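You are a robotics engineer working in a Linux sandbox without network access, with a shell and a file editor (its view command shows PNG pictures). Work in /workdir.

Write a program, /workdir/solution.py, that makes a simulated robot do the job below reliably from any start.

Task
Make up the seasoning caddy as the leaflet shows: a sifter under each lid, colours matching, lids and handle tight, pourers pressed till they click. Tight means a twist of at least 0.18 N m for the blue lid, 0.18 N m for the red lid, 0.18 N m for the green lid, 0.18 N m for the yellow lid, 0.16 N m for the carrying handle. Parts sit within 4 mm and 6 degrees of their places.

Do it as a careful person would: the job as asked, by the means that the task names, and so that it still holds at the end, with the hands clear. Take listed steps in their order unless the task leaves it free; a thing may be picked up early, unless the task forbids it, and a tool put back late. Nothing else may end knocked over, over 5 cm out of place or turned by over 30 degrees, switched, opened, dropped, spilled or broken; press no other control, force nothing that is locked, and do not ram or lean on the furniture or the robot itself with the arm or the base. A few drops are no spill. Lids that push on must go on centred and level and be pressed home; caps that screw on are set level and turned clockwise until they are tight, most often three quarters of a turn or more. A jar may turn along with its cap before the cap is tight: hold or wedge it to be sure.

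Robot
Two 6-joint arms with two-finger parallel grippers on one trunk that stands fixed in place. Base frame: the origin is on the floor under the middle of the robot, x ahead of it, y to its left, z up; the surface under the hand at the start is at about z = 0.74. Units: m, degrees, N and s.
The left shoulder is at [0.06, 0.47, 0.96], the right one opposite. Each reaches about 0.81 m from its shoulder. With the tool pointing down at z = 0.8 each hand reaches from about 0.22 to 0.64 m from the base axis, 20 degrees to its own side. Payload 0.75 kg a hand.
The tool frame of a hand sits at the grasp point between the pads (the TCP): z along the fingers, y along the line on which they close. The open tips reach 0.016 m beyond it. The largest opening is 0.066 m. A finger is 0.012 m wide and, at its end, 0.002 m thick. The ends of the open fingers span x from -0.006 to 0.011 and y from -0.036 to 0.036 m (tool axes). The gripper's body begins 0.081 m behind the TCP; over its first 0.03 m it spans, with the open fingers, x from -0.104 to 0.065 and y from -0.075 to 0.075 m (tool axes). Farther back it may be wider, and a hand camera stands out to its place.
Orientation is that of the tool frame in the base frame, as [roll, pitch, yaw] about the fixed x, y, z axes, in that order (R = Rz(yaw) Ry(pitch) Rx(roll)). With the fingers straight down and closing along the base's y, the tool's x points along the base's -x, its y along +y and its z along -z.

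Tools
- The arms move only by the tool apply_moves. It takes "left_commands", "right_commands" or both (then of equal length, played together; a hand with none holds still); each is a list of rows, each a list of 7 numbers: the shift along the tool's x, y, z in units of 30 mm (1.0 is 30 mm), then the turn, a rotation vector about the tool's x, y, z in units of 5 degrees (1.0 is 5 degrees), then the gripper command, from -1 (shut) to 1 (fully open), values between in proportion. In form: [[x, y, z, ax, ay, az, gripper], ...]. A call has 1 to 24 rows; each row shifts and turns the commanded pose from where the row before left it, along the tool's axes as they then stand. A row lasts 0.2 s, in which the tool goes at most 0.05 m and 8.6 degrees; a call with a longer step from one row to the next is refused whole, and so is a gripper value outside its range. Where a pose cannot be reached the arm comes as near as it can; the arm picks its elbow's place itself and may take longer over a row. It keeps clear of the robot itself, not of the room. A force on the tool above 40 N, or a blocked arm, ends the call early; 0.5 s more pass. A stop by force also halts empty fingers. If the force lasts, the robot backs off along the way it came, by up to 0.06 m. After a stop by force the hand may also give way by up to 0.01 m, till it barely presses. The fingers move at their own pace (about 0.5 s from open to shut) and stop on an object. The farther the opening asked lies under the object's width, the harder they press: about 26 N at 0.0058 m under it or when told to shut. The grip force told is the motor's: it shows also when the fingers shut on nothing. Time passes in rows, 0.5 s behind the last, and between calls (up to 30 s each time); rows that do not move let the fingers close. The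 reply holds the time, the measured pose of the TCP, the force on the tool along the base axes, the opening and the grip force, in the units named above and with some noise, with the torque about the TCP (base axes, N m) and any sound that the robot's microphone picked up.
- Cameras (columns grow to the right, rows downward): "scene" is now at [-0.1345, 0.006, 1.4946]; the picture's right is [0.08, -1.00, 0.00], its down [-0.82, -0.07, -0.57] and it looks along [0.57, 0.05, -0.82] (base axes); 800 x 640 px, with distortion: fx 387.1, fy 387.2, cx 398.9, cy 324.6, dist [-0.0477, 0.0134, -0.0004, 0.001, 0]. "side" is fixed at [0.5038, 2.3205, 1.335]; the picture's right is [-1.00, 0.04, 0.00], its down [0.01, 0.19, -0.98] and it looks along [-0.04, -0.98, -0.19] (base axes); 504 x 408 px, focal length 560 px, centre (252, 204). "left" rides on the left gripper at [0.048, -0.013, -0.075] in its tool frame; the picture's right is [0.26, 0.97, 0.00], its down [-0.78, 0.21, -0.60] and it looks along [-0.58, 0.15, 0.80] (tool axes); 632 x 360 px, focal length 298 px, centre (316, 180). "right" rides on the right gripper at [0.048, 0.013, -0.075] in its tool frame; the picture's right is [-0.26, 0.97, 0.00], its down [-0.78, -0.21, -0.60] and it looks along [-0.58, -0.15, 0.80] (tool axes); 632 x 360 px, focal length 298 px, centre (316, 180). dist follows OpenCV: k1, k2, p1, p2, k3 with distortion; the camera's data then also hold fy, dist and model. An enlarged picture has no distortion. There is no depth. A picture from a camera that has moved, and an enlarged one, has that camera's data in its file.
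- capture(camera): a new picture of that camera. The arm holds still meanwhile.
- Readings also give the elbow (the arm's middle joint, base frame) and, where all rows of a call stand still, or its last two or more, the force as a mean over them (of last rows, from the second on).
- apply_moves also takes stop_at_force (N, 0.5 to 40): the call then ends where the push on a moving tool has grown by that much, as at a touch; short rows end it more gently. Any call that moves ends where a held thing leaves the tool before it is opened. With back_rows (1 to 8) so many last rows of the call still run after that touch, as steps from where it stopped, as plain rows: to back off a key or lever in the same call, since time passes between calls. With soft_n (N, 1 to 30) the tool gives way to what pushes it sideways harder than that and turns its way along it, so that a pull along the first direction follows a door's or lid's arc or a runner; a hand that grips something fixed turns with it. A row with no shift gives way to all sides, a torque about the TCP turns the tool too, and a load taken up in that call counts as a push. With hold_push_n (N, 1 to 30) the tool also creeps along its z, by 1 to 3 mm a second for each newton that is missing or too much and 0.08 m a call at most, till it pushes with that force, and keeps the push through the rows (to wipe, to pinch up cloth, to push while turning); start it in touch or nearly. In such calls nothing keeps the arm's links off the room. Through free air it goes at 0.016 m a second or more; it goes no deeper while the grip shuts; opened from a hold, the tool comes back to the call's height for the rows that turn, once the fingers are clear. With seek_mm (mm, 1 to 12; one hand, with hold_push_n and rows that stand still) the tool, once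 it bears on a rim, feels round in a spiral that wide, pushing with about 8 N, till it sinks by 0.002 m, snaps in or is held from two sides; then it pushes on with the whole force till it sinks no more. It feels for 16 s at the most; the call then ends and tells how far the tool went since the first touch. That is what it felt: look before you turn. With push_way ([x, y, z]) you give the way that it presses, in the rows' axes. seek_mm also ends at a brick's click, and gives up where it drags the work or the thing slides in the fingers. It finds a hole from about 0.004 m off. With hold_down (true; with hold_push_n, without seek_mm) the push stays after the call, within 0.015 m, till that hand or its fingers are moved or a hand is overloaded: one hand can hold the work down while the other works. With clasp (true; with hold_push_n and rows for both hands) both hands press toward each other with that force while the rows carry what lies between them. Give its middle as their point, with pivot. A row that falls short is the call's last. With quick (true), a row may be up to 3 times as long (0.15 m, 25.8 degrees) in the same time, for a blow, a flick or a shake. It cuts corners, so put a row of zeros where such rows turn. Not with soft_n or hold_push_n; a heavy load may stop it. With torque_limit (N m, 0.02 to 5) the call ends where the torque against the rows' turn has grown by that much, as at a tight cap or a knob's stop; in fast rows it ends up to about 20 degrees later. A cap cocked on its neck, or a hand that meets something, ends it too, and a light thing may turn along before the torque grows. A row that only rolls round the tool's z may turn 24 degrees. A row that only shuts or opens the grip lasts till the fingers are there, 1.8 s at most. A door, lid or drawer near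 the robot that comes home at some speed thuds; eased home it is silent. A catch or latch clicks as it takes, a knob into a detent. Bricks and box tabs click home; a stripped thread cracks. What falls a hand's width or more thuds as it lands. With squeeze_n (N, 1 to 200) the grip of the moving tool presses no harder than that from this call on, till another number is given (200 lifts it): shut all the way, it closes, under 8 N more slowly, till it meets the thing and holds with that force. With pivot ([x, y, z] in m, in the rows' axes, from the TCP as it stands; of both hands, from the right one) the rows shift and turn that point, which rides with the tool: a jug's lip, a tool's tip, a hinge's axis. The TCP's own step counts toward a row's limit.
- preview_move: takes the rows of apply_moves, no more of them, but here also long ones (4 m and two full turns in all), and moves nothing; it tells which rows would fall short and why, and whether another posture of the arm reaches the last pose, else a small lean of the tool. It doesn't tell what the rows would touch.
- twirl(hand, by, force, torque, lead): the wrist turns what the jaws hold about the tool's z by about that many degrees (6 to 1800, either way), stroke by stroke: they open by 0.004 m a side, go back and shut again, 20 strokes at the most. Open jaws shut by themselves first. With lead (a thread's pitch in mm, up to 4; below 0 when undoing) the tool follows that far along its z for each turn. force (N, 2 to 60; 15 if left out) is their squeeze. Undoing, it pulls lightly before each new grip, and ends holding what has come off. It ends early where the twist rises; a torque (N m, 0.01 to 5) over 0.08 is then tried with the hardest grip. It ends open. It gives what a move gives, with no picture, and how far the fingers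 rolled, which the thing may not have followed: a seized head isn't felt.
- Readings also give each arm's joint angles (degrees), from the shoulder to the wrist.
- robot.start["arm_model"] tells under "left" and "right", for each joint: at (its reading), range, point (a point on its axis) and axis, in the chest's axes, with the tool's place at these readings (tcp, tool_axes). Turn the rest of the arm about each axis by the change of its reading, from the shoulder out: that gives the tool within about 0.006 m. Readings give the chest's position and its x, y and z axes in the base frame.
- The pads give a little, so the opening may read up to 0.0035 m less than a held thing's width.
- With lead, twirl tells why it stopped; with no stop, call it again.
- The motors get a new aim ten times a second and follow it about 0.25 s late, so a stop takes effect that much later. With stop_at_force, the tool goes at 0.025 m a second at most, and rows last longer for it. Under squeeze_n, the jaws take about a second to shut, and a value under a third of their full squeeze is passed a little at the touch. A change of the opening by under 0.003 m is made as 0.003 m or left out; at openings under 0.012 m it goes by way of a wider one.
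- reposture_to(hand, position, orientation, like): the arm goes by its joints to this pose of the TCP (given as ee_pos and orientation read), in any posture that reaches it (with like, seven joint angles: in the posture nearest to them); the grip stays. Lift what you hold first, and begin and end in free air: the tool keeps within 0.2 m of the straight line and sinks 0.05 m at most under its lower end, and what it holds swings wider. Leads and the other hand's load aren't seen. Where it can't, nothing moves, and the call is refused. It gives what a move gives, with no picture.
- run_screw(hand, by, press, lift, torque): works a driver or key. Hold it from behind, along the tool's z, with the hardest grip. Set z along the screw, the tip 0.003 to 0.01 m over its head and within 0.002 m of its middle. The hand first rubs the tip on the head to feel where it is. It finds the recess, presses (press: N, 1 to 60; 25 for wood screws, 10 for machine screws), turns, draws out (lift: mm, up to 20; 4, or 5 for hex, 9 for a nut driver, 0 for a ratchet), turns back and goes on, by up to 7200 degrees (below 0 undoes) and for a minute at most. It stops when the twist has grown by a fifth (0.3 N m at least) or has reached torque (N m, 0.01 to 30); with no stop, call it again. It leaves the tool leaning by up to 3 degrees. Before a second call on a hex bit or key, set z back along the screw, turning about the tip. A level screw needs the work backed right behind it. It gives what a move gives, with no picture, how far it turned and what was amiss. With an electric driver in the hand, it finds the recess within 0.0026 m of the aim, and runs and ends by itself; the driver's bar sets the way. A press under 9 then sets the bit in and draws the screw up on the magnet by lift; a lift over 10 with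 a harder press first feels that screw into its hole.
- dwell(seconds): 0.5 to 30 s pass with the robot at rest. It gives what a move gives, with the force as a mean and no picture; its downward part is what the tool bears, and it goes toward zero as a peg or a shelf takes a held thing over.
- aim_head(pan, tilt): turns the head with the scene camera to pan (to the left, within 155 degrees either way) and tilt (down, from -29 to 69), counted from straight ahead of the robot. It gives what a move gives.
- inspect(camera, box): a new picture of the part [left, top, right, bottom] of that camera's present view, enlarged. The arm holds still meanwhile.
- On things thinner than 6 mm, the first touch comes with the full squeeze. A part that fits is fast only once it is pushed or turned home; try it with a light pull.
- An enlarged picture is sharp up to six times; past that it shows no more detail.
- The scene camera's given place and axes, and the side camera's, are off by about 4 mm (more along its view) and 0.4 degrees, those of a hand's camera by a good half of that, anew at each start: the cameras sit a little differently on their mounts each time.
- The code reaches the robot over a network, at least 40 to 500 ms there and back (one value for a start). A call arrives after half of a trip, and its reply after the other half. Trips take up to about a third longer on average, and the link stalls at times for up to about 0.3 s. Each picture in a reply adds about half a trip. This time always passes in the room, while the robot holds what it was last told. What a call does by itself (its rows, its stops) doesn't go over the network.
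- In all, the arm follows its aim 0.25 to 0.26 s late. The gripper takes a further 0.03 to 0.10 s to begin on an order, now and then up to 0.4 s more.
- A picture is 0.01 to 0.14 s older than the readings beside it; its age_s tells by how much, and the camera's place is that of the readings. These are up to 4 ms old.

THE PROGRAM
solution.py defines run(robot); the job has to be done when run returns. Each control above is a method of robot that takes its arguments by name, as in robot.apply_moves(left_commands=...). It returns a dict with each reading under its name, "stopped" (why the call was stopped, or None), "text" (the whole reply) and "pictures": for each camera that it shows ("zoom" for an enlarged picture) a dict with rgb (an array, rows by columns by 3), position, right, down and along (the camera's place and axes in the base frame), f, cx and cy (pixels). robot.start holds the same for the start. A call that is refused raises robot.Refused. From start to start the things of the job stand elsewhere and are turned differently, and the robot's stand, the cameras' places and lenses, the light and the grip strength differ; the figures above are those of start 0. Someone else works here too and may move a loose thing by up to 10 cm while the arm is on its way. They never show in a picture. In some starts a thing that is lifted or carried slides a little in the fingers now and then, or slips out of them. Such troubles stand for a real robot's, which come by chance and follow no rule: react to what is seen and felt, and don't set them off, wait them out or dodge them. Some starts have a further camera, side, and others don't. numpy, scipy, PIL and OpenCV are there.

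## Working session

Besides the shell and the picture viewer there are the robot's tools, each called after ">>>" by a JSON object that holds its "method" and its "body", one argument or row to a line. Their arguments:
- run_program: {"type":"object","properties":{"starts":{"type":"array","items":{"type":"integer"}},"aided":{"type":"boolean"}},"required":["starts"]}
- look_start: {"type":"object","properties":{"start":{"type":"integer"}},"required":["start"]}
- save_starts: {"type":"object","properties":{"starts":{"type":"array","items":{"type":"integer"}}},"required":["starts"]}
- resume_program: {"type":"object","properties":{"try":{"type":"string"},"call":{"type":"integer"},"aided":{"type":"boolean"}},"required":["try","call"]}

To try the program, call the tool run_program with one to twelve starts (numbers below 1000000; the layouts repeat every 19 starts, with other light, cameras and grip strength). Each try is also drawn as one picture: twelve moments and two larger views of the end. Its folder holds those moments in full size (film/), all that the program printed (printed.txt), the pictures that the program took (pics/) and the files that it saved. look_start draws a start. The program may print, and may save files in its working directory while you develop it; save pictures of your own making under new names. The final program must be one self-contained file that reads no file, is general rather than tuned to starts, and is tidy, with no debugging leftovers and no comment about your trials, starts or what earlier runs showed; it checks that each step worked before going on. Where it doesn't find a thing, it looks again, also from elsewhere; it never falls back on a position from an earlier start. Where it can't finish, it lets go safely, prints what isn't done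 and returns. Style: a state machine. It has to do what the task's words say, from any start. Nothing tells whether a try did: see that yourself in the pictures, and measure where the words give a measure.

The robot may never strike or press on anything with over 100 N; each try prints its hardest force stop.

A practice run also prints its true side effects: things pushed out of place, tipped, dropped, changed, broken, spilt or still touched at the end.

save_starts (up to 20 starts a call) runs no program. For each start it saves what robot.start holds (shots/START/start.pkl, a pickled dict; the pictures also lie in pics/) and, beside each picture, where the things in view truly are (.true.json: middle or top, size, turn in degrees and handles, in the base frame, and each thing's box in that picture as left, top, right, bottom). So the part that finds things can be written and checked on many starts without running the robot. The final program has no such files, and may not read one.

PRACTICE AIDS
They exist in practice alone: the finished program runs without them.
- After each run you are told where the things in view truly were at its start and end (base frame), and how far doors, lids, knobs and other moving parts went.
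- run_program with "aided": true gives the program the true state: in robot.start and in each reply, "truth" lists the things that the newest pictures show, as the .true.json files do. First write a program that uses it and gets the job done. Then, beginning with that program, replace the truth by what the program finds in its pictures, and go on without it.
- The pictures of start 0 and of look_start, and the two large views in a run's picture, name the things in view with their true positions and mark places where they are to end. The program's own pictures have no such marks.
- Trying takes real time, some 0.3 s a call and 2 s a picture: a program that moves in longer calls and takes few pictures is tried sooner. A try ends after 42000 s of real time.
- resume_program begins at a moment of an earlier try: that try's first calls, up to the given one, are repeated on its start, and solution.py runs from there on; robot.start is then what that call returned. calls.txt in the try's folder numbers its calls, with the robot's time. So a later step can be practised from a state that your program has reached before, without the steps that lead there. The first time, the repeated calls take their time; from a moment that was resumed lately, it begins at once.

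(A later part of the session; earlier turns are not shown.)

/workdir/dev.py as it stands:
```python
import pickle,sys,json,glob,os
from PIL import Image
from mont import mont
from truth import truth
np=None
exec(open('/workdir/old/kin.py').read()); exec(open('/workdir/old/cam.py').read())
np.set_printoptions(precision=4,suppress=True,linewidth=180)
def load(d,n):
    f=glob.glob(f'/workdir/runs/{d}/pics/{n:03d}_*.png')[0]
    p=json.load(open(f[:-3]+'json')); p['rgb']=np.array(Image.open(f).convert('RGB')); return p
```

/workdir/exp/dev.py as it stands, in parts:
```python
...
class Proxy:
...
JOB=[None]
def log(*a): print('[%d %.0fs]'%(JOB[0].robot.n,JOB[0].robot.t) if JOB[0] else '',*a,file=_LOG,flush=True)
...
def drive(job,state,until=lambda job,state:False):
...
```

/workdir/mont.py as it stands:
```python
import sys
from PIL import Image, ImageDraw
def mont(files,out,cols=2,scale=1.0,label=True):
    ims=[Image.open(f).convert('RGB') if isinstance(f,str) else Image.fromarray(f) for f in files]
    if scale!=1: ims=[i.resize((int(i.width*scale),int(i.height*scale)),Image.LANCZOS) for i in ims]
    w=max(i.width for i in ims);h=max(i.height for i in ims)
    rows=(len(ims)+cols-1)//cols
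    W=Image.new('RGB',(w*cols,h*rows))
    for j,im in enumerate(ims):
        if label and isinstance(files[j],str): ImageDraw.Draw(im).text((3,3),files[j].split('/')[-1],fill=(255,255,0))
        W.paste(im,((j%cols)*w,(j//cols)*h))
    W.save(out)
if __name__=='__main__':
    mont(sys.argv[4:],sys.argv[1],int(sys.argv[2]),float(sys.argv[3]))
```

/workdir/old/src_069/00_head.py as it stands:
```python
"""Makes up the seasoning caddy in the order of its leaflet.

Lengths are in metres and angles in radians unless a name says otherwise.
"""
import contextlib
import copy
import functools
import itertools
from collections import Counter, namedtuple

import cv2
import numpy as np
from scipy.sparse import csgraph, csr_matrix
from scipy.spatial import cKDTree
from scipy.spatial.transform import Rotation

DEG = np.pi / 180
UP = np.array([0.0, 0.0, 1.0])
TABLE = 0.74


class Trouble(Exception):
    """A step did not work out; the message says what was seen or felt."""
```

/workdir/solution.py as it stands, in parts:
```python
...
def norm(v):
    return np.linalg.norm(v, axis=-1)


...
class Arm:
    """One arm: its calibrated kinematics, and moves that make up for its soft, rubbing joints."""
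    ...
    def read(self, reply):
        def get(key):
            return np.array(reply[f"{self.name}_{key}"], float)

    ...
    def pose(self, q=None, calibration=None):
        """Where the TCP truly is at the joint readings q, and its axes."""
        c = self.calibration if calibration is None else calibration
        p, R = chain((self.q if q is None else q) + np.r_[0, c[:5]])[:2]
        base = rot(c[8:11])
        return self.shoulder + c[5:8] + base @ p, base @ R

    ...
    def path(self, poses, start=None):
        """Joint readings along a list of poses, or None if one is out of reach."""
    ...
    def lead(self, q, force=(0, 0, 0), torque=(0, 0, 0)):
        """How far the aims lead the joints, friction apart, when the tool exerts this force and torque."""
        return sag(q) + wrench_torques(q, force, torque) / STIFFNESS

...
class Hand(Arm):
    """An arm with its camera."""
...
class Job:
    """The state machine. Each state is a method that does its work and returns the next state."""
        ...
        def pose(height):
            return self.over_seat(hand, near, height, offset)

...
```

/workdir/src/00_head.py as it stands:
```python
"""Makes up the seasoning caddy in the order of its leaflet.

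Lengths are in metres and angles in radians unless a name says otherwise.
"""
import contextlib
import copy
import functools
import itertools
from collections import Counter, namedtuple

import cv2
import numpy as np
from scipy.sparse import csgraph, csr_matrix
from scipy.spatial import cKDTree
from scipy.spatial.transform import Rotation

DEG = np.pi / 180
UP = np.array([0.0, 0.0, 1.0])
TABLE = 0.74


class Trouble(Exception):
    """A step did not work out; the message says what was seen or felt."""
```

```bash
cd /workdir && grep -n "WELL_DEPTH\b" src/40_caddy.py src/10_geom.py src/00_head.py | head; sed -n 1,60p src/40_caddy.py; ls runs/069_start97 runs/069_start97/film; sed -n 698,790p runs/069_start97/calls.txt | cut -c1-160
```

```text
src/40_caddy.py:6:WELL_DEPTH = 0.013
src/40_caddy.py:62:        return self.at(*SITES[name], height - WELL_DEPTH)


# ---------------------------------------------------------------- the caddy and its surroundings

TOP = 0.765
WELL_DEPTH = 0.013
WELLS = {"blue": (-0.108, -0.038, 0.0242), "red": (-0.036, -0.038, 0.0242), "green": (0.036, -0.038, 0.0242),
         "yellow": (0.108, -0.038, 0.0242), "black": (-0.108, 0.038, 0.0232), "orange": (0.108, 0.038, 0.0232),
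         "steel": (0.05, 0.04, 0.0162)}
SITES = {name: well[:2] for name, well in WELLS.items()} | {"stud": (-0.012, 0.030)}
TRAY_FLOOR, RIM = 0.744, 0.003
LEAFLET_SLOPE = rot_y(30 * DEG) @ UP


def straight_edge(start, end, inward, step):
    """Points along an edge short of its ends, each with the way inward and the way along."""
    start, end = np.array(start, float), np.array(end, float)
    shares = np.linspace(0, 1, int(norm(end - start) / step) + 1)[1:-1]
    return [(start + s * (end - start), inward, unit(end - start)) for s in shares]


def rectangle_edges(half, step):
    corners = np.array([[1, 1, 0], [-1, 1, 0], [-1, -1, 0], [1, -1, 0]]) * [*half, 0]
    return [row for a, b in zip(corners, np.roll(corners, -1, 0)) for row in straight_edge(a, b, unit(-a - b), step)]


class Board(Outlined):
    """A flat-sided thing on the table: its place, at its own height LEVEL, and its turn."""

    def __init__(self, x, y, yaw):
        self.state = np.array([x, y, yaw], float)
        self.p, self.yaw, self.R = np.array([x, y, self.LEVEL]), yaw, rot_z(yaw)

    def at(self, x, y, z=0.0):
        return self.p + self.R @ [x, y, z]

    def place(self, points):
        return self.p + points @ self.R.T

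    def local(self, points):
        return (points - self.p) @ self.R

    def shifted(self, shift):
        return type(self)(*(self.p + shift)[:2], self.yaw)

    def outside(self, points):
        """How far points lie outside its rectangle, seen from above."""
        return np.max(np.abs(self.local(points)[..., :2]) - self.HALF, -1)

    def edges(self, eye):
        points, inward, along = np.array(self.EDGES).transpose(1, 0, 2) @ self.R.T
        return [(self.p + points, inward, along, self.COLOUR)]


class Caddy(Board):
    LEVEL, HALF, COLOUR = TOP, np.array([0.15, 0.075]), "bamboo"
    EDGES = rectangle_edges(HALF, 0.005) + [(r * out + [x, y, 0], out, np.cross(out, UP)) for x, y, r in WELLS.values()
                                            for out in heading(np.arange(0, 360, 10) * DEG)]

    def site(self, name, height):
runs/069_start97:
calls.txt
film
film.png
pics
printed.txt
solution.py

runs/069_start97/film:
00_0s.png
01_59s.png
02_125s.png
03_182s.png
04_292s.png
05_463s.png
06_716s.png
07_931s.png
08_1145s.png
09_1339s.png
10_1657s.png
11_1958s.png
698 1196.7 s apply_moves
699 1199.6 s apply_moves
700 1199.7 s capture
701 1201.0 s apply_moves
702 1201.7 s apply_moves
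703 1202.9 s apply_moves
704 1203.7 s apply_moves
705 1205.1 s apply_moves
706 1206.4 s apply_moves
707 1207.2 s apply_moves
708 1208.0 s apply_moves
709 1209.5 s apply_moves
710 1213.0 s apply_moves
711 1213.8 s apply_moves
712 1214.8 s apply_moves
713 1218.4 s apply_moves
714 1219.1 s apply_moves
715 1219.9 s apply_moves
716 1220.9 s apply_moves
717 1222.3 s apply_moves
718 1226.1 s apply_moves
719 1226.9 s apply_moves
720 1227.9 s apply_moves
721 1231.5 s apply_moves
722 1232.3 s apply_moves
723 1233.8 s apply_moves
724 1237.5 s apply_moves
725 1238.3 s apply_moves
726 1239.3 s apply_moves
727 1242.9 s apply_moves
728 1243.6 s apply_moves
729 1245.1 s apply_moves
730 1248.7 s apply_moves
731 1249.5 s apply_moves
732 1250.4 s apply_moves
733 1254.0 s apply_moves
734 1254.9 s apply_moves
735 1256.4 s apply_moves
736 1260.2 s apply_moves
737 1260.9 s apply_moves
738 1261.9 s apply_moves
739 1265.5 s apply_moves
740 1266.2 s apply_moves
741 1267.7 s apply_moves
742 1271.3 s apply_moves
743 1272.1 s apply_moves
744 1273.0 s apply_moves
745 1276.6 s apply_moves
746 1277.4 s apply_moves
747 1278.9 s apply_moves
748 1282.5 s apply_moves
749 1283.2 s apply_moves
750 1284.2 s apply_moves
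751 1287.8 s apply_moves
752 1288.5 s apply_moves
753 1289.3 s apply_moves
754 1290.1 s apply_moves
755 1291.6 s apply_moves
756 1295.1 s apply_moves
757 1295.9 s apply_moves
758 1296.9 s apply_moves
759 1300.5 s apply_moves
760 1301.3 s apply_moves
761 1302.1 s apply_moves
762 1302.9 s apply_moves
763 1303.8 s apply_moves
764 1305.3 s apply_moves
765 1309.2 s apply_moves
766 1310.0 s apply_moves
767 1310.9 s apply_moves
768 1312.0 s apply_moves
769 1317.5 s apply_moves
770 1319.9 s apply_moves
771 1320.0 s capture
772 1329.4 s apply_moves
773 1332.4 s apply_moves
774 1333.2 s reposture_to
775 1338.7 s apply_moves
776 1341.2 s apply_moves
777 1341.3 s capture
778 1343.3 s apply_moves
779 1344.3 s apply_moves
780 1345.2 s apply_moves
781 1346.0 s apply_moves
782 1347.5 s apply_moves
783 1353.0 s apply_moves
784 1355.8 s apply_moves
785 1355.9 s capture
786 1357.3 s apply_moves
787 1358.1 s apply_moves
788 1359.2 s apply_moves
789 1360.1 s apply_moves
790 1360.9 s apply_moves
```

```bash
cd /workdir && cat exp/dev.py exp/full.py exp/res2.py; cat build.py; cat dv.py; ls exp
```

```text
import pickle, time, sys, types, os, glob
from PIL import Image
np.set_printoptions(precision=2,suppress=True,linewidth=200)
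class Proxy:
    def __init__(s,robot): s.attach(robot); s.n=0; s.start=dict(robot.start); s.t=0
    def attach(s,robot): s.__dict__['robot']=robot; s.Refused=robot.Refused
    def __getstate__(s): return dict(n=s.n,t=s.t,start={k:v for k,v in s.start.items() if k!='pictures'})
    def __setstate__(s,d): s.__dict__.update(d)
    def __getattr__(s,name):
        f=getattr(s.__dict__['robot'],name)
        def call(**k):
            s.n+=1; r=f(**k); s.last=r; s.t=r.get('t',s.t)
            odd=[l for l in r['text'].split('\n') if l and not l.startswith(('left','right','t:','chest','head','truth','mean','stops so far'))] if name in('apply_moves','dwell') else []
            if odd: log('TEXT',str(odd)[:300])
            return r
        return call
def _register():
    m=types.ModuleType(__name__); m.__dict__.update(globals()); sys.modules[__name__]=m
_LOG=open('dev.log','a') if 'runs' in os.getcwd() else sys.stdout
JOB=[None]
def log(*a): print('[%d %.0fs]'%(JOB[0].robot.n,JOB[0].robot.t) if JOB[0] else '',*a,file=_LOG,flush=True)
def checkpoint(job,name=''):
    _register(); keep=[h.sightings for h in job.hands]
    for h in job.hands: h.sightings=[]
    wide=job.eye.wide; job.eye.wide=copy.copy(wide or job); job.eye.wide.rgb=job.eye.wide.hidden=job.eye.wide.raw=None; pickle.dump(job,open(f'ck_{job.robot.n}.pkl','wb')); job.eye.wide=wide; log('checkpoint',name,'%dMB'%(__import__('resource').getrusage(0).ru_maxrss//1024))
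    for h,k in zip(job.hands,keep): h.sightings=k
def restore(robot,run,n):
    _register(); job=pickle.load(open(glob.glob(f'/workdir/runs/{run}*/ck_{n}.pkl')[0],'rb')); job.robot.attach(robot); JOB[0]=job
    job.__dict__.setdefault('shaken',False); job.world.__dict__.setdefault('doubtful',[])
    return job
def dump(name,obj):
    _register(); pickle.dump(obj,open(name+'.pkl','wb'))
def truth_now(job,*names):
    T=job.robot.capture(camera='scene').get('truth') or []
    for t in T:
        if any(n in t['name'] for n in names): log('   truth',t['name'],t['centre'],t['yaw'],t['tilt'])
def shot(tag,v,*parts):
    im=np.ascontiguousarray(np.clip(v.rgb*(1-.35*v.hidden[...,None]),0,255).astype(np.uint8))
    for p in parts:
        for g in p.edges(v.p):
            for u in v.project(g[0]):
                if np.all(np.abs(u)<5000): cv2.circle(im,(int(round(u[0])),int(round(u[1]))),1,(255,0,255),-1)
    cv2.putText(im,'%d %s'%(JOB[0].robot.n,tag),(5,20),0,.6,(255,255,0),2)
    Image.fromarray(im).save('v_%04d_%s.jpg'%(JOB[0].robot.n,tag),quality=88)
def keep(tag,v,**k):
    v2=copy.copy(v); gain=v.rgb.reshape(-1,3).sum(0)/v.raw.reshape(-1,3).sum(0); v2.rgb=None; v2.hidden=np.packbits(v.hidden>0); v2.raw=cv2.imencode('.png',v.raw)[1]
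    dump('k_%04d_%s'%(JOB[0].robot.n,tag),dict(view=v2,gain=gain,**k))
def _wrap(owner,name,after):
    if 'runs' not in os.getcwd(): return
    f=owner[name] if isinstance(owner,dict) else getattr(owner,name)
    def g(*a,**k):
        before=after(None,*a,pre=True)
        try: r=f(*a,**k)
        except Trouble as e: after(e,*a,pre=before); raise
        after(r,*a,pre=before); return r
    g.__name__=name
    if isinstance(owner,dict): owner[name]=g
    else: setattr(owner,name,g)
NAMES={'jar':dict(blue='salt',red='chilli',green='pepper',yellow='cumin'),'cruet':dict(black='soy',orange='vinegar')}
def true_off(part):
    T=JOB[0].robot.last.get('truth') or []
    T=[t for t in T if part.kind in t['name'] and norm(t['centre']-part.middle)<.04]
    if not T: return ''
    t=min(T,key=lambda t:norm(t['centre']-part.middle)); return 'TRUE-est %s tilt %s/%.0f'%(np.round((t['centre']-part.middle)*1e3,1),t['tilt'],np.arccos(part.axis[2])/DEG)+(' %s %s'%(t.get('size'),t.get('foot_top_z')) if part.kind=='handle' else '')
def _see_load(r,h,v,pre):
    if pre is True:
        if 'runs' in os.getcwd(): keep('load',v,held=h.held,pose=h.pose(),grasp=h.grasp,width=h.width)
        return h.held
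    log('  load',h.held,'shift',(h.held.p-pre.p)*1e3,'axis',(h.held.axis-pre.axis)/DEG,'clar %.2f'%h.carried().clarity(v),'w %.1f'%(h.width*1e3),'ang %.0f'%(h.grasp.angle/DEG),true_off(h.carried()),'' if r is True else r); shot('load',v,h.carried())
def _refind(r,w,v,part,*a,pre):
    if pre is True: return 0
    if v.size[0]==632:
        log('  refind',part,*((((r.middle-part.middle)*1e3),'turn %.0f'%(angle_between(r.axis,part.axis)/DEG),'plain %.2f'%r.plainness(v.without(w.before(r,v.p))),true_off(r)) if r else ('NONE',))); shot('refind',v,r or part)
    elif r is None: log('  scene lost',part,part.p)
def _follow(r,w,v,*a,pre):
    if pre is True: return w.caddy
    d=(w.caddy.state-pre.state)*[1e3,1e3,1/DEG]
    if not r or np.abs(d).max()>1 or v.size[0]!=632: log('  caddy','hand' if v.size[0]==632 else 'scene',r,d,w.caddy.state*[1e3,1e3,1/DEG])
    if not r: shot('nocaddy',v.without([*w.parts(),*(a[0] if a else [])]),w.caddy)
LASTVIEW=[None]
_look0=Hand.look
def _look(h): LASTVIEW[0]=_look0(h); return LASTVIEW[0]
Hand.look=_look
def _seated(r,job,st,pre):
    if pre is True: return 0
    part=job.target(); v=LASTVIEW[0]; ok=isinstance(r,Part)
    log('  seated',part,st.hand.name[0]+'%.0f'%(st.grasp.angle/DEG),*(((r.p-part.p)*1e3,r.axis[:2]/DEG,'plain %.2f'%r.plainness(v.without(job.world.before(r,v.p))),true_off(r)) if ok else (r,))); shot('seated',v,r if ok else part)
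def _move(r,h,p,*a,pre):
    if pre is True: return 0
    if VERBOSE: log('    move',h.name,'err',(h.pose()[0]-p)*1e3,'F',h.force,('foot z %.1f'%((h.carried().p[2]-TOP+WELL_DEPTH)*1e3)) if h.held else '')
VERBOSE=True
_wrap(Hand,'see_load',_see_load); _wrap(globals(),'refind',_refind); _wrap(globals(),'follow_caddy',_follow); _wrap(Job,'see_seated',_seated); _wrap(Hand,'move',_move)
def _work(r,job,h,pre):
    site=job.steps[0][1]; st=job.world.stack(site)
    if pre is True: return st[0].into(job.world.caddy.p,job.world.caddy.R).p if st else 0
    T=job.robot.last.get('truth') or []; w=job.world; load=h.held and h.carried()
    near=lambda p:[np.array(t['centre']) for t in T if p.kind in t['name'] and norm(t['centre']-p.middle)<.03]
    msg='stack moved %s'%np.round((st[0].into(w.caddy.p,w.caddy.R).p-pre)[:2]*1e3,1) if st else ''
    cad=[t for t in T if 'caddy' in t['name'] and 'handle' not in t['name']]
    if load and near(load):
        if st and near(st[0]): base=near(st[0])[0]-st[0].middle
        elif cad and not st:
            yaw=w.caddy.yaw+wrap(2*(cad[0]['yaw']*DEG-w.caddy.yaw))/2; base=Caddy(*cad[0]['centre'][:2],yaw).site(site,0)-w.caddy.site(site,0)
        else: base=None
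        if base is not None:
            e=(near(load)[0]-load.middle-base)*1e3; R=h.pose()[1]; y=unit(R[:,1]*[1,1,0]); msg+=' REL %s %s %.1f %.1f'%(load.kind,h.name[0],e@np.cross(y,UP),e@y)
    if msg: log('     ',msg)
_wrap(Job,'see_work',_work)
def drive(job,state,until=lambda job,state:False):
    while state and not until(job,state):
        name=state.__name__
        if name in('fetch','place','screw','press','tighten','recover','finish','relay','search'): checkpoint(job,name+' '+job.doing())
        t0=time.process_time()
        try: state=state()
        except (Trouble,job.robot.Refused) as trouble:
            log('TROUBLE',name,job.doing(),trouble); print(f'{job.doing()}: {trouble}'); state=job.recover
    return state
def begin(robot):
    job=Job(Proxy(robot)); JOB[0]=job; return job
def only(job,*keys): job.steps=[(p,s) for p,s in ASSEMBLY if (p.kind,s) in keys or p.kind in keys]
_follow0=Arm.follow
def _follow_logged(self,qs,force=(0,0,0),torque=(0,0,0),free=True,**k):
    q0,aim0,play=self.q.copy(),self.aim.copy(),self.play.copy()
    r=_follow0(self,qs,force,torque,free,**k)
    if 'runs' in os.getcwd():
        with open('follow.pkl','ab') as f: pickle.dump(dict(n=self.robot.n,hand=self.name,q0=q0,aim0=aim0,play=play,qs=np.array(qs),q=self.q,aim=self.aim,free=free,force=force,held=self.held and self.held.kind,F=self.force,T=self.torque,stop=r),f)
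    return r
Arm.follow=_follow_logged
VERBOSE=False
_turn0=Job.turn
def _turn(self,run,cap,push,feel):
    log('  turn',run[0].hand.name,'tilt %.0f'%(run[0].grasp.angle/DEG),'x%d'%len(run),'open %.0f'%(run[0].opening*1e3),'to go %.1f'%(self.to_go(cap)*1e3),push)
    return _turn0(self,run,cap,push,feel)
Job.turn=_turn
_ease0=Hand.ease
def _ease(h):
    log('    ease Fz',h.force[2],'twists',np.array(TW)); TW.clear(); _ease0(h)
Hand.ease=_ease
def run(robot):
    job=begin(robot); drive(job,job.set_up)
TW=[]; _twist0=Hand.twist
def _twist(h): TW.append(_twist0(h)); return TW[-1]
Hand.twist=_twist
Job.place=_place0
def run(robot):
    sys.stdout=open(os.devnull,'w')
    t,r,n=min(((2128,'065_start8',819),(1340,'065_start5',499),(2183,'065_start17',865),(1467,'065_start15',622),(2325,'065_start3',858)),key=lambda c:abs(c[0]-robot.start['t']))
    job=restore(robot,r,n); first=job.steps[0]; job.steps=[first]; drive(job,job.search)
import sys,glob
src=''.join(open(f).read() for f in sorted(glob.glob('/workdir/src/*.py')))
for f in sys.argv[1:]: src+='\n\n'+open(f).read()
open('/workdir/solution.py','w').write(src.rstrip()+'\n')
compile(src,'solution.py','exec')
import pickle,sys,json,glob,os,time
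from PIL import Image
from mont import mont
from truth import truth
for _f in sorted(glob.glob('/workdir/src/*.py')): exec(compile(open(_f).read(),_f,'exec'))
np.set_printoptions(precision=4,suppress=True,linewidth=180)
def load(d,n):
    f=glob.glob(f'/workdir/runs/{d}/pics/{n:03d}_*.png')[0]
    p=json.load(open(f[:-3]+'json')); p['rgb']=np.array(Image.open(f).convert('RGB')); return p
class Fake:
    def __init__(s,start): s.start=start
def start(i): return pickle.load(open(f'/workdir/shots/{i}/start.pkl','rb'))
def dots(im,px,col=(255,0,255),r=0):
    for u in np.asarray(px).reshape(-1,2):
        if np.all(np.abs(u)<5000): cv2.circle(im,(int(round(u[0])),int(round(u[1]))),r,col,-1)
    return im

import types
def unpickle(path):
    m=types.ModuleType('<run_path>'); g=dict(globals())
    for f in ('exp/dev.py',): exec(open('/workdir/'+f).read(),g)
    m.__dict__.update(g); sys.modules['<run_path>']=m
    return pickle.load(open(glob.glob('/workdir/runs/'+path)[0],'rb'))
def sheet(ims,out='tmp/a.png',cols=3):
    h=max(i.shape[0] for i in ims); w=max(i.shape[1] for i in ims)
    ims=[np.pad(np.clip(i,0,255).astype(np.uint8),((0,h-i.shape[0]),(0,w-i.shape[1]),(0,0))) for i in ims]
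    ims=ims+[ims[0]*0]*(-len(ims)%cols)
    Image.fromarray(np.vstack([np.hstack(ims[k:k+cols]) for k in range(0,len(ims),cols)])).save(out)
def img(v,k=1): return np.ascontiguousarray(np.clip(v.rgb*k,0,255).astype(np.uint8))
def plane(v,o,u,w,ur,wr,mm=4,k=1,grid=10):
    """resample view on the plane o+a*u+b*w (mm ranges), with a grid"""
    a=np.arange(ur[0],ur[1],1/mm); b=np.arange(wr[1],wr[0],-1/mm)
    P=o+(a[None,:,None]*u+b[:,None,None]*w)*1e-3
    im=np.ascontiguousarray(np.clip(sample(v.rgb,v.project(P))*k,0,255).astype(np.uint8))
    for x in range(-300,300,grid):
        for y in range(-300,300,grid):
            c=(int(round((x-ur[0])*mm)),int(round((wr[1]-y)*mm))); cv2.circle(im,c,2 if x==0 or y==0 else 1,(255,0,255) if (x%50 and y%50) else (0,255,255),-1)
    return im
def overlay(v,part,half=None,size=360,reach=3):
    c=v.project(part.at(part.height/2)); half=half or int(v.scale(part.p)*max(.045,part.height*.62)); k=size/(2*half)
    M=np.array([[k,0,size/2-k*c[0]],[0,k,size/2-k*c[1]]]); im=cv2.warpAffine(img(v),M,(size,size),flags=cv2.INTER_CUBIC)
    T=lambda px: px*k+M[:,2]
    for g in part.edges(v.p): dots(im,T(v.project(g[0])),(0,255,255),1)
    dots(im,T(part.trace(v,reach)[1]),(255,0,255),1)
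    return im
def survey(i): return pickle.load(open(glob.glob(f'/workdir/runs/02[67]_start{19+i}/log.pkl')[0],'rb'))
def views_of(i,true=False):
    """survey views of layout i, corrected on the caddy"""
    L=survey(i); pic=L['scene']
    v=View(pic,gain=ROOM_GREY/np.median(pic['rgb'].reshape(-1,3),0))
    cad=search_caddy(v,np.array([.47,.07]),0.25,np.arange(0,360,3)*DEG); gain=BAMBOO/cad.colour(v)
    z=View(L['middle'],gain=gain); cad,sh=fit_board(z,cad,(0.008,0.006,0.004,0.002))
    if true:
        t=[t for t in L['truth'] if 'caddy' in t['name']][0]; z0=z; c2=Caddy(*t['centre'][:2],cad.yaw)
        z2,e,sh2=register(z.moved(np.r_[0,0,0,c2.p-cad.p],cad.p),c2); cad=c2
    else: z2,e,sh2=register(z,cad)
    out={}
    for k in ('scene','left','middle','right'):
        out[k]=w=View(L[k],gain=gain); w.p=z2.p; w.R=z2.R
    return out,cad,L['truth'],sh2
def world_of(i):
    d=pickle.load(open('/workdir/tmp/worlds.pkl','rb'))[i]
    w=World(Caddy(*d['caddy'])); w.trays={k:Tray(*s) for k,s in d['trays'].items()}; w.leaflet=Leaflet(*d['leaflet']); w.edge=TableEdge(*d['edge'])
    w.loose=[Part(*p) for p in d['loose']]
    return w,[Hand(Fake(start(i)),n) for n in ('left','right')]
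def plot(w,path=(),size=1.6):
    r=Relief(w); im=np.uint8(np.clip((r.grown[0]-.735)*2500,0,255))[:420,150:750][::-1,::-1]
    im=np.ascontiguousarray(cv2.cvtColor(im,cv2.COLOR_GRAY2RGB))
    T=lambda p: np.int32(np.stack([599-((p[...,1]+.9)/.002-150),419-p[...,0]/.002],-1))
    cv2.polylines(im,[T(np.array([w.edge.at(0,-.6),w.edge.at(0,.6)]))],False,(0,0,255),1)
    for k,c in enumerate(path):
        if k%4==0 or k==len(path)-1: cv2.polylines(im,[T(np.array([c.at(x,y) for x,y in((.15,.075),(-.15,.075),(-.15,-.075),(.15,-.075))]))],True,(255,0,0) if k==len(path)-1 else (0,160,0),1)
    if path: dots(im,T(np.array([path[-1].site(n,0) for n in SPICES])),(255,255,0),3)
    return im[:340]
def follows(run):
    f=open(glob.glob(f'/workdir/runs/{run}*/follow.pkl')[0],'rb'); L=[]
    while True:
        try: L.append(pickle.load(f))
        except EOFError: return L
def hand_view(run,ck,hand,png):
    """the view of a hand at a checkpoint, from a saved picture"""
    job=unpickle(f'{run}*/ck_{ck}.pkl'); h=[h for h in job.hands if h.name==hand][0]
    f=glob.glob(f'/workdir/runs/{run}*/pics/{png}')[0]; p=json.load(open(f[:-3]+'json')); p['rgb']=np.array(Image.open(f).convert('RGB'))
    v=View(p,h.camera(),h.gain); h.hide_fingers(v); return job,h,v

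def kept(path):
    d=unpickle(path[len('/workdir/runs/'):] if path.startswith('/') else path); v=d['view']
    raw=cv2.imdecode(v.raw,1); w=View.__new__(View); w.__dict__.update(v.__dict__); w.raw=raw; w.rgb=raw*np.float32(d['gain'])
    w.hidden=np.float32(np.unpackbits(v.hidden)[:raw.shape[0]*raw.shape[1]].reshape(raw.shape[:2])); d['view']=w
    for k,p in d.items():
        if type(p).__name__=='Part': d[k]=Part(p.kind,p.colour,p.p,p.axis)
    return d
def picture_at(run,call):
    """the picture file of a call"""
    d=glob.glob(f'/workdir/runs/{run}*')[0]; calls=[int(l.split()[0]) for l in open(d+'/calls.txt') if l.split()[-1] in('capture','inspect')]
    pics=sorted(glob.glob(d+'/pics/*.png'),key=lambda f:int(os.path.basename(f).split('_')[0])); pics=[p for p in pics if int(os.path.basename(p).split('_')[0])>0]
    return dict(zip(calls[::-1],pics[::-1]))[call]
def load_view(run,ck,call,hand):
    """held part at the place checkpoint ck, view at a later call"""
    job=unpickle(f'{run}*/ck_{ck}.pkl'); h=[h for h in job.hands if h.name==hand][0]
    f=picture_at(run,call); p=json.load(open(f[:-3]+'json')); p['rgb']=np.array(Image.open(f).convert('RGB'))
    h.q=[x for x in follows(run) if x['n']<call and x['hand']==hand][-1]['q']
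    class R:
        def capture(s,camera): return dict(pictures={camera:p})
    H=Hand.__new__(Hand); H.__dict__.update(h.__dict__); H.robot=R(); H.held=Part(h.held.kind,h.held.colour,h.held.p,h.held.axis)
    return job,H,H.look()
def hand_views(run,lo=0,hi=1e9):
    """(call, job, hand, view) for each hand picture of a run, with the world of the checkpoint before it"""
    d=glob.glob(f'/workdir/runs/{run}*')[0]; calls=[int(l.split()[0]) for l in open(d+'/calls.txt') if l.split()[-1] in('capture','inspect')]
    pics=sorted(glob.glob(d+'/pics/*.png'),key=lambda f:int(os.path.basename(f).split('_')[0])); pics=[p for p in pics if int(os.path.basename(p).split('_')[0])>0]
    cks=sorted(int(f.split('_')[-1][:-4]) for f in glob.glob(d+'/ck_*.pkl')); F=follows(run); cur=None
    for n,f in sorted(zip(calls[::-1],pics[::-1])):
        name=f.split('_')[-1][:-4]
        if name not in('left','right') or n<cks[0] or not lo<=n<=hi: continue
        ck=max(c for c in cks if c<n)
        if ck!=cur: job=unpickle(f'{run}*/ck_{ck}.pkl'); cur=ck
        h=[h for h in job.hands if h.name==name][0]; p=json.load(open(f[:-3]+'json')); p['rgb']=np.array(Image.open(f).convert('RGB'))
        H=Hand.__new__(Hand); H.__dict__.update(h.__dict__); last=[x for x in F if x['n']<n and x['hand']==name][-1]; H.q=last['q']
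        H.robot=types.SimpleNamespace(capture=lambda camera:dict(pictures={camera:p}))
        H.held=h.held and last['held'] and Part(h.held.kind,h.held.colour,h.held.p,h.held.axis); H.width=h.width if H.held else OPEN
        yield n,fresh(job.world),H,H.look()
def fresh(w):
    P=lambda p:Part(p.kind,p.colour,p.p,p.axis)
    W=World(Caddy(*w.caddy.state)); W.trays={k:Tray(*t.state) for k,t in w.trays.items()}; W.leaflet=Leaflet(*w.leaflet.state); W.edge=TableEdge(*w.edge.state)
    W.loose=[P(p) for p in w.loose]; W.fitted={k:P(p) for k,p in w.fitted.items()}; return W
def tile_at(run,call,job):
    f=picture_at(run,call); p=json.load(open(f[:-3]+'json')); p['rgb']=np.array(Image.open(f).convert('RGB'))
    return View(p,job.eye.pose,job.eye.gain)
def last_job(run,call=1e9):
    cks=sorted(int(f.split('_')[-1][:-4]) for f in glob.glob(f'/workdir/runs/{run}*/ck_*.pkl'))
    return unpickle(f'{run}*/ck_{max(c for c in cks if c<=call)}.pkl')
def shade(v): 
    w=copy.copy(v); w.rgb=v.rgb*(1-.4*v.hidden[...,None]); return w
@functools.cache
def pic_of(run):
    """call number -> picture number"""
    calls=[int(l.split()[0]) for l in open(f'/workdir/runs/{run}/calls.txt') if 'capture' in l or 'inspect' in l]
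    pics=sorted(int(os.path.basename(f).split('_')[0]) for f in glob.glob(f'/workdir/runs/{run}/pics/*.png'))
    return dict(zip(calls,[p for p in pics if p]))
base.py
dev.py
drops.py
drops2.py
e1.py
e10.py
e11.py
e12.py
e13.py
e14.py
e15.py
e16.py
e2.py
e20.py
e21.py
e22.py
e23.py
e24.py
e3.py
e4.py
e5.py
e6.py
e7.py
e8.py
e9.py
full.py
ins.py
launch.py
prim.py
res2.py
resume.py
vandal.py
```

>>> {"method": "save_starts", "body": {
  "starts": [97,109]
}}

```text
shots/97: start.pkl, pics/000_scene.true.json, pics/000_right.true.json, pics/000_left.true.json, pics/000_side.true.json
shots/109: start.pkl, pics/000_scene.true.json, pics/000_right.true.json, pics/000_left.true.json, pics/000_side.true.json
```

```bash
cd /workdir && cat runs/069_start109/printed.txt | head -40; cat runs/069_start97/printed.txt; cat exp/vandal.py; cat exp/drops.py; df -h /workdir | tail -1
```

```text
blue jar: done
red jar: done
green jar: done
yellow jar: done
sifter on the blue jar: done
sifter on the red jar: done
sifter on the green jar: it does not sit in its seat
green jar: done
sifter on the green jar: done
sifter on the yellow jar: no free way for the right hand
yellow jar: done
sifter on the yellow jar: the right camera does not see it where it was
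yellow jar: done
sifter on the yellow jar: the left camera does not see it where it was
yellow jar: done
sifter on the yellow jar: the right camera does not see it where it was
yellow jar: done
sifter on the yellow jar: the left camera does not see it where it was
yellow jar: done
sifter on the yellow jar: the left fingers stopped at 0.0 mm, not 37.4
yellow jar: done
sifter on the yellow jar: no hand can bring it
sifter on the yellow jar: the right camera does not see it where it was
sifter on the yellow jar: it is nowhere to be seen
yellow jar: done
sifter on the yellow jar: the right camera does not see it where it was
yellow jar: done
sifter on the yellow jar: the left camera does not see it where it was
Not done: sifter on the yellow jar, blue lid, red lid, green lid, yellow lid, black cruet, orange cruet, black pourer, orange pourer, holder, handle
blue jar: done
red jar: done
green jar: done
yellow jar: done
sifter on the blue jar: done
sifter on the red jar: done
sifter on the green jar: done
sifter on the yellow jar: done
blue lid: done
red lid: done
green lid: done
yellow lid: done
black cruet: done
orange cruet: done
black pourer: done
orange pourer: done
holder: it does not go into its seat
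holder: done
handle: done
The caddy is made up.
VERBOSE=False
class Dropped(Exception): pass
RNG=np.random.default_rng(int(os.getcwd().split('start')[-1]) if 'runs' in os.getcwd() else 0)
def drop_on_the_way(job,share):
    hand=job.carrier(); entry=SEATS[hand.held.kind].entry
    options=stances(hand,Relief(job.world),job.target(),hand.grasp,0.03)
    stance=min(options,key=lambda s:s.cost+0.2*norm(s.q-hand.q))
    q=hand.solve(*job.over_seat(hand,stance.R,entry+0.016),stance.q)
    route=plan_route(hand,Relief(job.world),hand.q,q,hand.width)
    qs=[q for a,b in itertools.pairwise(route) for q in joint_steps(a,b)]
    k=int(share*len(qs)); qs=qs[:k+3]
    log('DROP',hand.held,'row',k,'of',len(qs),'foot',hand.carried(hand.pose(qs[min(k+1,len(qs)-1)])).p*1e3)
    hand.send([q+hand.lead(q) for q in qs],[0 if j<k else hand.width+.008 for j in range(len(qs))])
    hand.held=None; hand.rise(.08); job.park()
def run(robot):
    job=begin(robot); drive(job,job.set_up,lambda j,s:s==j.fetch)
    while job.steps:
        part,site=job.steps[0]
        state=drive(job,job.fetch,lambda j,s:s in(j.place,j.search))
        if state==job.place:
            before=[np.array(t['centre']) for t in job.robot.capture(camera='scene')['truth'] if part.kind in t['name']]
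            src=job.source
            try: drop_on_the_way(job,RNG.uniform(0,.95))
            except Exception as e: log('ERR',e); drive(job,job.recover,lambda j,s:s==j.survey)
            job.robot.dwell(seconds=2)
            w=job.world; y=np.mean([t.p[1] for t in w.trays.values()])
            tiles=[(job.eye.beside(w.trays[USUAL_SIDE[part.kind]].p[1]),job.robot.last['truth']),(job.eye.middle(y),job.robot.last['truth'])]
            T=[t for t in job.robot.capture(camera='scene')['truth'] if part.kind in t['name'] and all(norm(t['centre']-b)>.002 for b in before)]
            for t in T: log('LANDED',{k:v for k,v in t.items() if k!='box'})
            for k,(v,_) in enumerate(tiles): keep('tile%d'%k,v,part=part,truth=T,world=w)
            if T:
                c=np.array(T[0]['centre']); ghost=Part('jar' if part.kind in('jar','cruet','holder') else 'lid','ghost',c-[0,0,.02]); ghost=Part(ghost.kind,'steel',ghost.p); GHOSTS.append(ghost)
                hand=job.hands[int(c[1]<0)]; n=0
                for way,tilt in ((0,20),(70,0),(-70,0),(0,40),(0,0),(120,0),(-120,0)):
                    R=hand_axes(bearing(c-hand.shoulder)+way*DEG,tilt*DEG); q=hand.solve(c-R@[-.015,0,.085],R,margin=3*DEG)
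                    if q is not None and n<2 and Relief(w).clears(hand.points(q,OPEN),.008,.008):
                        try: job.travel(hand,q,OPEN)
                        except Trouble: continue
                        keep('near',hand.look(),part=part,truth=T,world=w); n+=1
                job.park()
        job.steps.pop(0); ASSEMBLY.pop(0)
        if job.steps: drive(job,job.survey,lambda j,s:s!=j.survey)
GHOSTS=[]
_rel0=Relief.__init__
def _rel(self,world,without=(),caddy=True):
    w=copy.copy(world); w.loose=world.loose+GHOSTS; _rel0(self,w,without,caddy)
Relief.__init__=_rel
VERBOSE=False
RNG=np.random.default_rng(int(os.getcwd().split('start')[-1]) if 'runs' in os.getcwd() else 0)
DROPPED=set(); KINDS=('jar','sifter','lid','cruet','pourer','holder','handle')
def drop_on_the_way(job,share):
    hand=job.carrier(); entry=SEATS[hand.held.kind].entry
    options=stances(hand,Relief(job.world),job.target(),hand.grasp,0.03)
    if not options: return
    stance=min(options,key=lambda s:s.cost+0.2*norm(s.q-hand.q))
    q=hand.solve(*job.over_seat(hand,stance.R,entry+0.016),stance.q)
    route=q is not None and plan_route(hand,Relief(job.world),hand.q,q,hand.width,job.other(hand).points(job.other(hand).q,OPEN))
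    if not route: return
    qs=[q for a,b in itertools.pairwise(route) for q in joint_steps(a,b)]
    k=int(share*len(qs)); qs=qs[:k+3]; kind=hand.held.kind
    before=[np.array(t['centre']) for t in job.robot.capture(camera='scene')['truth'] if kind in t['name']]
    log('DROP',hand.held,'row',k,'of',len(qs),'foot',hand.carried(hand.pose(qs[min(k+1,len(qs)-1)])).p*1e3)
    hand.send([q+hand.lead(q) for q in qs],[0 if j<k else hand.width+.008 for j in range(len(qs))]); hand.grip(0.0)
    for t in job.robot.capture(camera='scene')['truth']:
        if kind in t['name'] and all(norm(t['centre']-b)>.002 for b in before): log('LANDED',t['name'],t['centre'],t['tilt'])
    raise Trouble('dropped on purpose')
_place0=Job.place
def place(job):
    if job.doing() not in DROPPED and job.steps[0][0].kind in KINDS:
        DROPPED.add(job.doing()); drop_on_the_way(job,RNG.uniform(.1,1))
    return _place0(job)
Job.place=place
def screw(job):
    part,site=job.steps[0]; return job.step_done
Job.screw=screw
def press(job): return job.step_done
Job.press=press
def give_up(job):
    part,site=job.steps[0]; log('GAVEUP',job.doing()); print('GAVE UP',job.doing())
    if any(h.held for h in job.hands): return None
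    job.steps=[s for s in job.steps if s is not job.steps[0] and not(s[1]==site and part.kind in('jar','cruet'))]; job.searches,job.relays,job.shaken,job.world.doubtful=0,0,False,[]
    return job.survey
Job.give_up=give_up
def step_done(job):
    log('DONE' if any(job.steps[0] is a for a in ASSEMBLY) else 'RECHECKED',job.doing(),'failures',job.failures[job.doing()]); job.steps.pop(0); job.searches,job.relays,job.shaken,job.world.doubtful=0,0,False,[]
    for hand in job.hands: hand.mishaps, hand.heard_click = [], False
    return job.survey
Job.step_done=step_done
_down0=Job.set_down
def set_down(job,stance,part):
    log('  set down',part,'lying' if part.fallen else 'up','ang %.0f'%(stance.grasp.angle/DEG),part.p*1e3); _down0(job,stance,part)
    job.robot.capture(camera='scene'); log('     then',true_off(part))
Job.set_down=set_down
_miss0=find_missing
def find_missing(world,view,parts,around,reach):
    n=len(world.loose); _miss0(world,view,parts,around,reach)
    for f in world.loose[n:]:
        if JOB[0].world: log('  found',type(f).__name__,f,f.middle*1e3,'match %.2f ev %.0f'%(f.match(view),f.evidence(view)),true_off(f)); f.fallen and shot('found',view,f)
def run(robot):
    sys.stdout=open(os.devnull,'w'); job=begin(robot); drive(job,job.set_up)
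/dev/vda        252G   17G   66G  20% /
```

```bash
cd /workdir && cat > rp.py <<'E'
"""python3 rp.py RUN [last call]: replays a plain run from its pictures; writes dev.log, ck_*, k_*, v_* into the run's folder"""
import sys,os,glob,json,pickle,types
run=sys.argv[1]; d='/workdir/runs/'+run; os.chdir(d); stop=int(sys.argv[2]) if len(sys.argv)>2 else 1e9
for f in glob.glob('dev.log')+glob.glob('ck_*')+glob.glob('k_*')+glob.glob('v_*'): os.remove(f)
g={'__name__':'<run_path>'}
exec(compile(open('solution.py').read(),'solution.py','exec'),g); exec(compile(open('/workdir/exp/dev.py').read(),'dev.py','exec'),g)
g.update(RUN=run,STOP=stop,json=json)
exec('''
calls=[(int(l.split()[0]),float(l.split()[1]),l.split()[3]) for l in open('calls.txt') if l.split()[0].isdigit()]
pics=[p for p in sorted(glob.glob('pics/*.png'),key=lambda f:int(os.path.basename(f).split('_')[0])) if int(os.path.basename(p).split('_')[0])]
files=dict(zip([c[0] for c in calls if c[2] in('capture','inspect')],pics))
class R:
    class Refused(Exception): pass
    start=pickle.load(open('/workdir/shots/%s/start.pkl'%RUN.split('start')[-1],'rb'))
P=Proxy(R())
def advance(*names):
    c=next(c for c in calls if c[0]>P.n and c[2] in('capture','inspect','reposture_to'))
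    if c[2] not in names:
        if 'reposture_to' in names: log('DIVERGED (extra restart)'); return
        if c[2]=='reposture_to': log('DIVERGED (missed restart)'); P.n=c[0]; return advance(*names)
        log('DIVERGED',names,c); sys.exit()
    P.n,P.t=c[:2]
    if P.n>STOP: sys.exit()
def picture(name,cam):
    advance(name); f=files[P.n]
    if cam not in f: log('DIVERGED',cam,f); sys.exit()
    p=json.load(open(f[:-3]+'json')); p['rgb']=np.array(Image.open(f).convert('RGB')); return dict(pictures={cam:p})
P.last={}; P.capture=lambda camera:picture('capture',camera); P.inspect=lambda camera,box:picture('inspect','zoom'); P.aim_head=lambda **k:None
def follow(s,qs,**k): s.q=np.array(qs[-1]) if len(qs) else s.q; s.aim=s.q+s.lead(s.q); s.heard_click|=bool(s.opening==.014 and np.any(k.get('force',0)))
def grip(s,o,**k): s.opening=s.width=o
def close_on(s,w,**k): s.opening=0; s.width=w-.002
def restart(s,q): advance('reposture_to'); s.q=q; s.aim=q+s.lead(q)
Arm.follow=follow; Arm.grip=grip; Hand.close_on=close_on; Arm.restart=restart; Hand.twist=lambda s:1.0*(s.opening==0)
_l=Hand.look
def look(s):
    if s.opening: s.width=s.opening
    q=s.q; v=_l(s); e=(s.pose()[0]-s.pose(q)[0])*1e3
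    if norm(e)>2.5: log('    (tool off its aim by',e,')')
    return v
Hand.look=look
job=Job(P); JOB[0]=job; drive(job,job.set_up)
''',g)
E
(time python3 rp.py 069_start109 520 > tmp/rp109.txt 2>&1) 2>&1 | grep real & (time python3 rp.py 069_start97 > tmp/rp97.txt 2>&1) 2>&1 | grep real; wait; tail -3 tmp/rp109.txt tmp/rp97.txt; grep -c . runs/069_start109/dev.log runs/069_start97/dev.log; grep DIVER runs/069_start{97,109}/dev.log
```

```text
real	1m26.861s
real	1m30.950s
runs/069_start109/dev.log:181
runs/069_start97/dev.log:243
runs/069_start97/dev.log:[465 754s] DIVERGED (extra restart)
runs/069_start97/dev.log:[500 843s] DIVERGED right pics/548_left.png
runs/069_start109/dev.log:[281 464s] DIVERGED (extra restart)
runs/069_start109/dev.log:[281 464s] DIVERGED (extra restart)
runs/069_start109/dev.log:[281 464s] DIVERGED (extra restart)
runs/069_start109/dev.log:[281 464s] DIVERGED (extra restart)
runs/069_start109/dev.log:[281 464s] DIVERGED (extra restart)
runs/069_start109/dev.log:[281 464s] DIVERGED (extra restart)
runs/069_start109/dev.log:[281 464s] DIVERGED (extra restart)
runs/069_start109/dev.log:[281 464s] DIVERGED (extra restart)
runs/069_start109/dev.log:[281 464s] DIVERGED (extra restart)
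runs/069_start109/dev.log:[281 464s] DIVERGED (extra restart)
runs/069_start109/dev.log:[281 464s] DIVERGED (extra restart)
runs/069_start109/dev.log:[281 464s] DIVERGED (extra restart)tail: option used in invalid context -- 3
```

```bash
cd /workdir && tail -n 3 tmp/rp109.txt; tail -n 3 tmp/rp97.txt; grep -v "checkpoint recover" runs/069_start109/dev.log | awk -F'[][ ]' '$2>=205' | head -75 | cut -c1-170; echo; awk -F'[][ ]' '$2>=440' runs/069_start97/dev.log | cut -c1-170
```

```text
sifter on the green jar: the right hand finds no place for the sifter
sifter on the green jar: the right hand finds no place for the sifter
Not done: sifter on the green jar, sifter on the yellow jar, blue lid, red lid, green lid, yellow lid, black cruet, orange cruet, black pourer, orange pourer, holder, handle
sifter on the green jar: done
sifter on the yellow jar: done
blue lid: done
[210 358s]   load sifter shift [ 0.   -0.01 -0.15] axis [-0.17  0.18  0.03] clar 0.84 w 35.4 ang 10  True
[214 362s]   seated sifter r10 [ 0.48  0.22 -0.27] [0.08 0.58] plain 0.96 
[219 372s]   caddy scene True [ 0.06 -0.31 -0.04] [428.52  86.4  352.2 ]
[219 372s] checkpoint fetch sifter on the red jar 216MB
[222 384s]   refind sifter [ 0.08  0.12 -0.48] turn 0 plain 0.87 
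[222 384s]     move right err [-0.  0.  0.] F [ 0.7 -0.2  0.2] 
[222 384s]     move right err [-0.01  0.01  0.  ] F [ 0.7 -0.2  0.2] 
[222 384s] checkpoint place sifter on the red jar 216MB
[230 394s]   load sifter shift [-0.52  0.02 -1.14] axis [-0.63 -0.1   0.23] clar 0.89 w 35.4 ang 20  True
[230 394s]       stack moved [-0.  -0.7]
[230 394s]     move right err [-0.01  0.    0.  ] F [ 0.7 -0.2  0.2] foot z 78.0
[232 396s]   load sifter shift [-0.03  0.02 -0.05] axis [-0.11  0.37  0.04] clar 0.90 w 35.4 ang 20  True
[232 396s]       stack moved [-0.3  0.2]
[232 396s]     move right err [-0.14  0.08  0.04] F [ 0.7 -0.2  0.2] foot z 74.0
[232 396s]     move right err [-0.15  0.08  0.04] F [ 0.7 -0.2  0.2] foot z 62.0
[239 401s]     (tool off its aim by [-0.72 -0.8   2.5 ] )
[239 401s]   load sifter shift [ 0.11  0.08 -0.23] axis [-0.1   0.34  0.04] clar 0.88 w 35.4 ang 20  True
[243 405s]     (tool off its aim by [1.62 2.1  1.79] )
[243 405s]   seated sifter r20 [-1.01 -0.82 -0.42] [-0.09  0.51] plain 1.00 
[248 414s]   caddy scene True [ 0.18 -0.16 -0.02] [428.52  86.4  352.2 ]
[248 414s] checkpoint fetch sifter on the green jar 216MB
[250 424s]     (tool off its aim by [-1.29 -2.56 -2.22] )
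[250 424s]   refind sifter [-0.24  0.68 -0.49] turn 0 plain 0.83 
[250 424s]     move right err [-0.  0.  0.] F [ 0.7 -0.2  0.2] 
[250 424s]     move right err [-0.01  0.01  0.  ] F [ 0.7 -0.2  0.2] 
[250 424s] checkpoint place sifter on the green jar 216MB
[257 435s]     (tool off its aim by [-3.17  2.07 -0.22] )
[257 435s]   load sifter shift [-0.47  0.14 -0.73] axis [-0.69  0.15  0.41] clar 0.91 w 35.4 ang 30  True
[257 435s]       stack moved [ 0. -0.]
[257 435s]     move right err [ 0. -0.  0.] F [ 0.7 -0.2  0.2] foot z 78.0
[259 436s]   load sifter shift [-0.22 -0.12  0.42] axis [ 0.15  0.06 -0.09] clar 0.90 w 35.4 ang 30  True
[259 436s]       stack moved [-0.5  0.7]
[259 436s]     move right err [ 0.07 -0.04 -0.02] F [ 0.7 -0.2  0.2] foot z 74.0
[259 436s]     move right err [ 0.06 -0.04 -0.01] F [ 0.7 -0.2  0.2] foot z 62.0
[264 440s]     (tool off its aim by [1.04 1.47 4.59] )
[264 440s]   load sifter shift [-0.14 -0.19  0.11] axis [-7.61  0.04  5.4 ] clar 0.90 w 35.4 ang 30  False
[264 440s]     move right err [ 0.19 -0.11 -0.03] F [ 0.7 -0.2  0.2] foot z 83.9
[267 443s]   load sifter shift [ 0.25  0.1  -0.53] axis [-0.47 -0.04  0.39] clar 0.79 w 35.4 ang 30  True
[267 443s]       stack moved [-0.  0.]
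[267 443s]     move right err [-0.04  0.02  0.01] F [ 0.7 -0.2  0.2] foot z 78.0
[269 444s]   load sifter shift [ 0.07 -0.03 -0.15] axis [-0.17  0.19  0.15] clar 0.85 w 35.4 ang 30  True
[269 444s]       stack moved [0. 0.]
[269 444s]     move right err [-0.11  0.07  0.03] F [ 0.7 -0.2  0.2] foot z 74.0
[269 444s]     move right err [-0.11  0.07  0.03] F [ 0.7 -0.2  0.2] foot z 62.0
[275 449s]     (tool off its aim by [1.2  0.78 4.09] )
[275 449s]   load sifter shift [-0.82 -0.23  1.19] axis [-7.05  0.22  7.28] clar 0.91 w 35.4 ang 30  False
[275 449s]     move right err [-0.  0.  0.] F [ 0.7 -0.2  0.2] foot z 83.6
[278 455s]   load sifter shift [ 0.13 -0.02 -0.04] axis [-0.32 -0.04  0.39] clar 0.72 w 35.4 ang 30  True
[278 455s]       stack moved [0. 0.]
[278 455s]     move right err [ 0.16 -0.09  0.  ] F [ 0.7 -0.2  0.2] foot z 78.0
[281 464s]     (tool off its aim by [16.7  -8.89 11.01] )
[281 464s]   load sifter shift [ 0.24 -0.03 -0.57] axis [-0.13  0.21  0.17] clar 0.80 w 35.4 ang 30  True
[281 464s]       stack moved [0. 0.]
[281 464s]     move right err [15.09 -9.22 15.22] F [ 0.7 -0.2  0.2] foot z 91.1
[281 464s] TROUBLE place sifter on the green jar the right hand cannot reach
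[281 464s] DIVERGED (extra restart)
[281 464s] TROUBLE recover sifter on the green jar the right hand finds no place for the sifter
[281 464s] DIVERGED (extra restart)
[281 464s] TROUBLE recover sifter on the green jar the right hand finds no place for the sifter
[281 464s] DIVERGED (extra restart)
[281 464s] TROUBLE recover sifter on the green jar the right hand finds no place for the sifter
[281 464s] DIVERGED (extra restart)
[281 464s] TROUBLE recover sifter on the green jar the right hand finds no place for the sifter
[281 464s] DIVERGED (extra restart)
[281 464s] TROUBLE recover sifter on the green jar the right hand finds no place for the sifter
[281 464s] DIVERGED (extra restart)
[281 464s] TROUBLE recover sifter on the green jar the right hand finds no place for the sifter
[281 464s] DIVERGED (extra restart)
[281 464s] TROUBLE recover sifter on the green jar the right hand finds no place for the sifter
[281 464s] DIVERGED (extra restart)
[281 464s] TROUBLE recover sifter on the green jar the right hand finds no place for the sifter
[281 464s] DIVERGED (extra restart)
[281 464s] TROUBLE recover sifter on the green jar the right hand finds no place for the sifter
[281 464s] DIVERGED (extra restart)
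[281 464s] TROUBLE recover sifter on the green jar the right hand finds no place for the sifter

[444 720s]     (tool off its aim by [ 0.51 -0.3  13.92] )
[444 720s]   load red lid shift [ 1.18 -0.05 -1.44] axis [-6.48  0.3   5.17] clar 0.77 w 44.6 ang 10  False
[444 720s]     move right err [-0. -0.  0.] F [-0.8 -0.8 -0.1] foot z 88.5
[447 725s]     (tool off its aim by [-4.13 -2.58  1.25] )
[447 725s]   load red lid shift [ 0.07  0.06 -0.12] axis [-0.19 -0.03  0.18] clar 0.73 w 44.6 ang 10  True
[447 725s]       stack moved [ 0. -0.]
[447 725s]     move right err [-0.  0.  0.] F [-0.8 -0.8 -0.1] foot z 82.0
[449 726s]     (tool off its aim by [-5.05 -0.76 -0.  ] )
[449 726s]   load red lid shift [ 0.05 -0.01 -0.06] axis [ 0.01  0.01 -0.01] clar 0.73 w 44.6 ang 10  True
[449 726s]       stack moved [-0.  0.]
[449 726s]     move right err [ 0. -0.  0.] F [-0.8 -0.8 -0.1] foot z 78.0
[449 726s]     move right err [-0.02  0.01 -0.  ] F [-0.8 -0.8 -0.1] foot z 58.0
[455 732s]     (tool off its aim by [-3.67 -0.56  3.16] )
[455 732s]   load red lid shift [ 0.04  0.   -0.03] axis [-0.14 -0.09  0.13] clar 0.75 w 44.6 ang 10  True
[459 736s]     (tool off its aim by [-6.62 26.18 -0.14] )
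[459 736s]   seated red lid r10 [-3.03 -2.05  0.68] [-0.69  0.42] plain 0.79 
[465 754s]     (tool off its aim by [  4.91 -14.95  -0.3 ] )
[465 754s]   seated red lid l0 [-1.72 -3.13  1.22] [-0.16  0.73] plain 0.78 
[465 754s] DIVERGED (extra restart)
[500 843s] DIVERGED right pics/548_left.png
```

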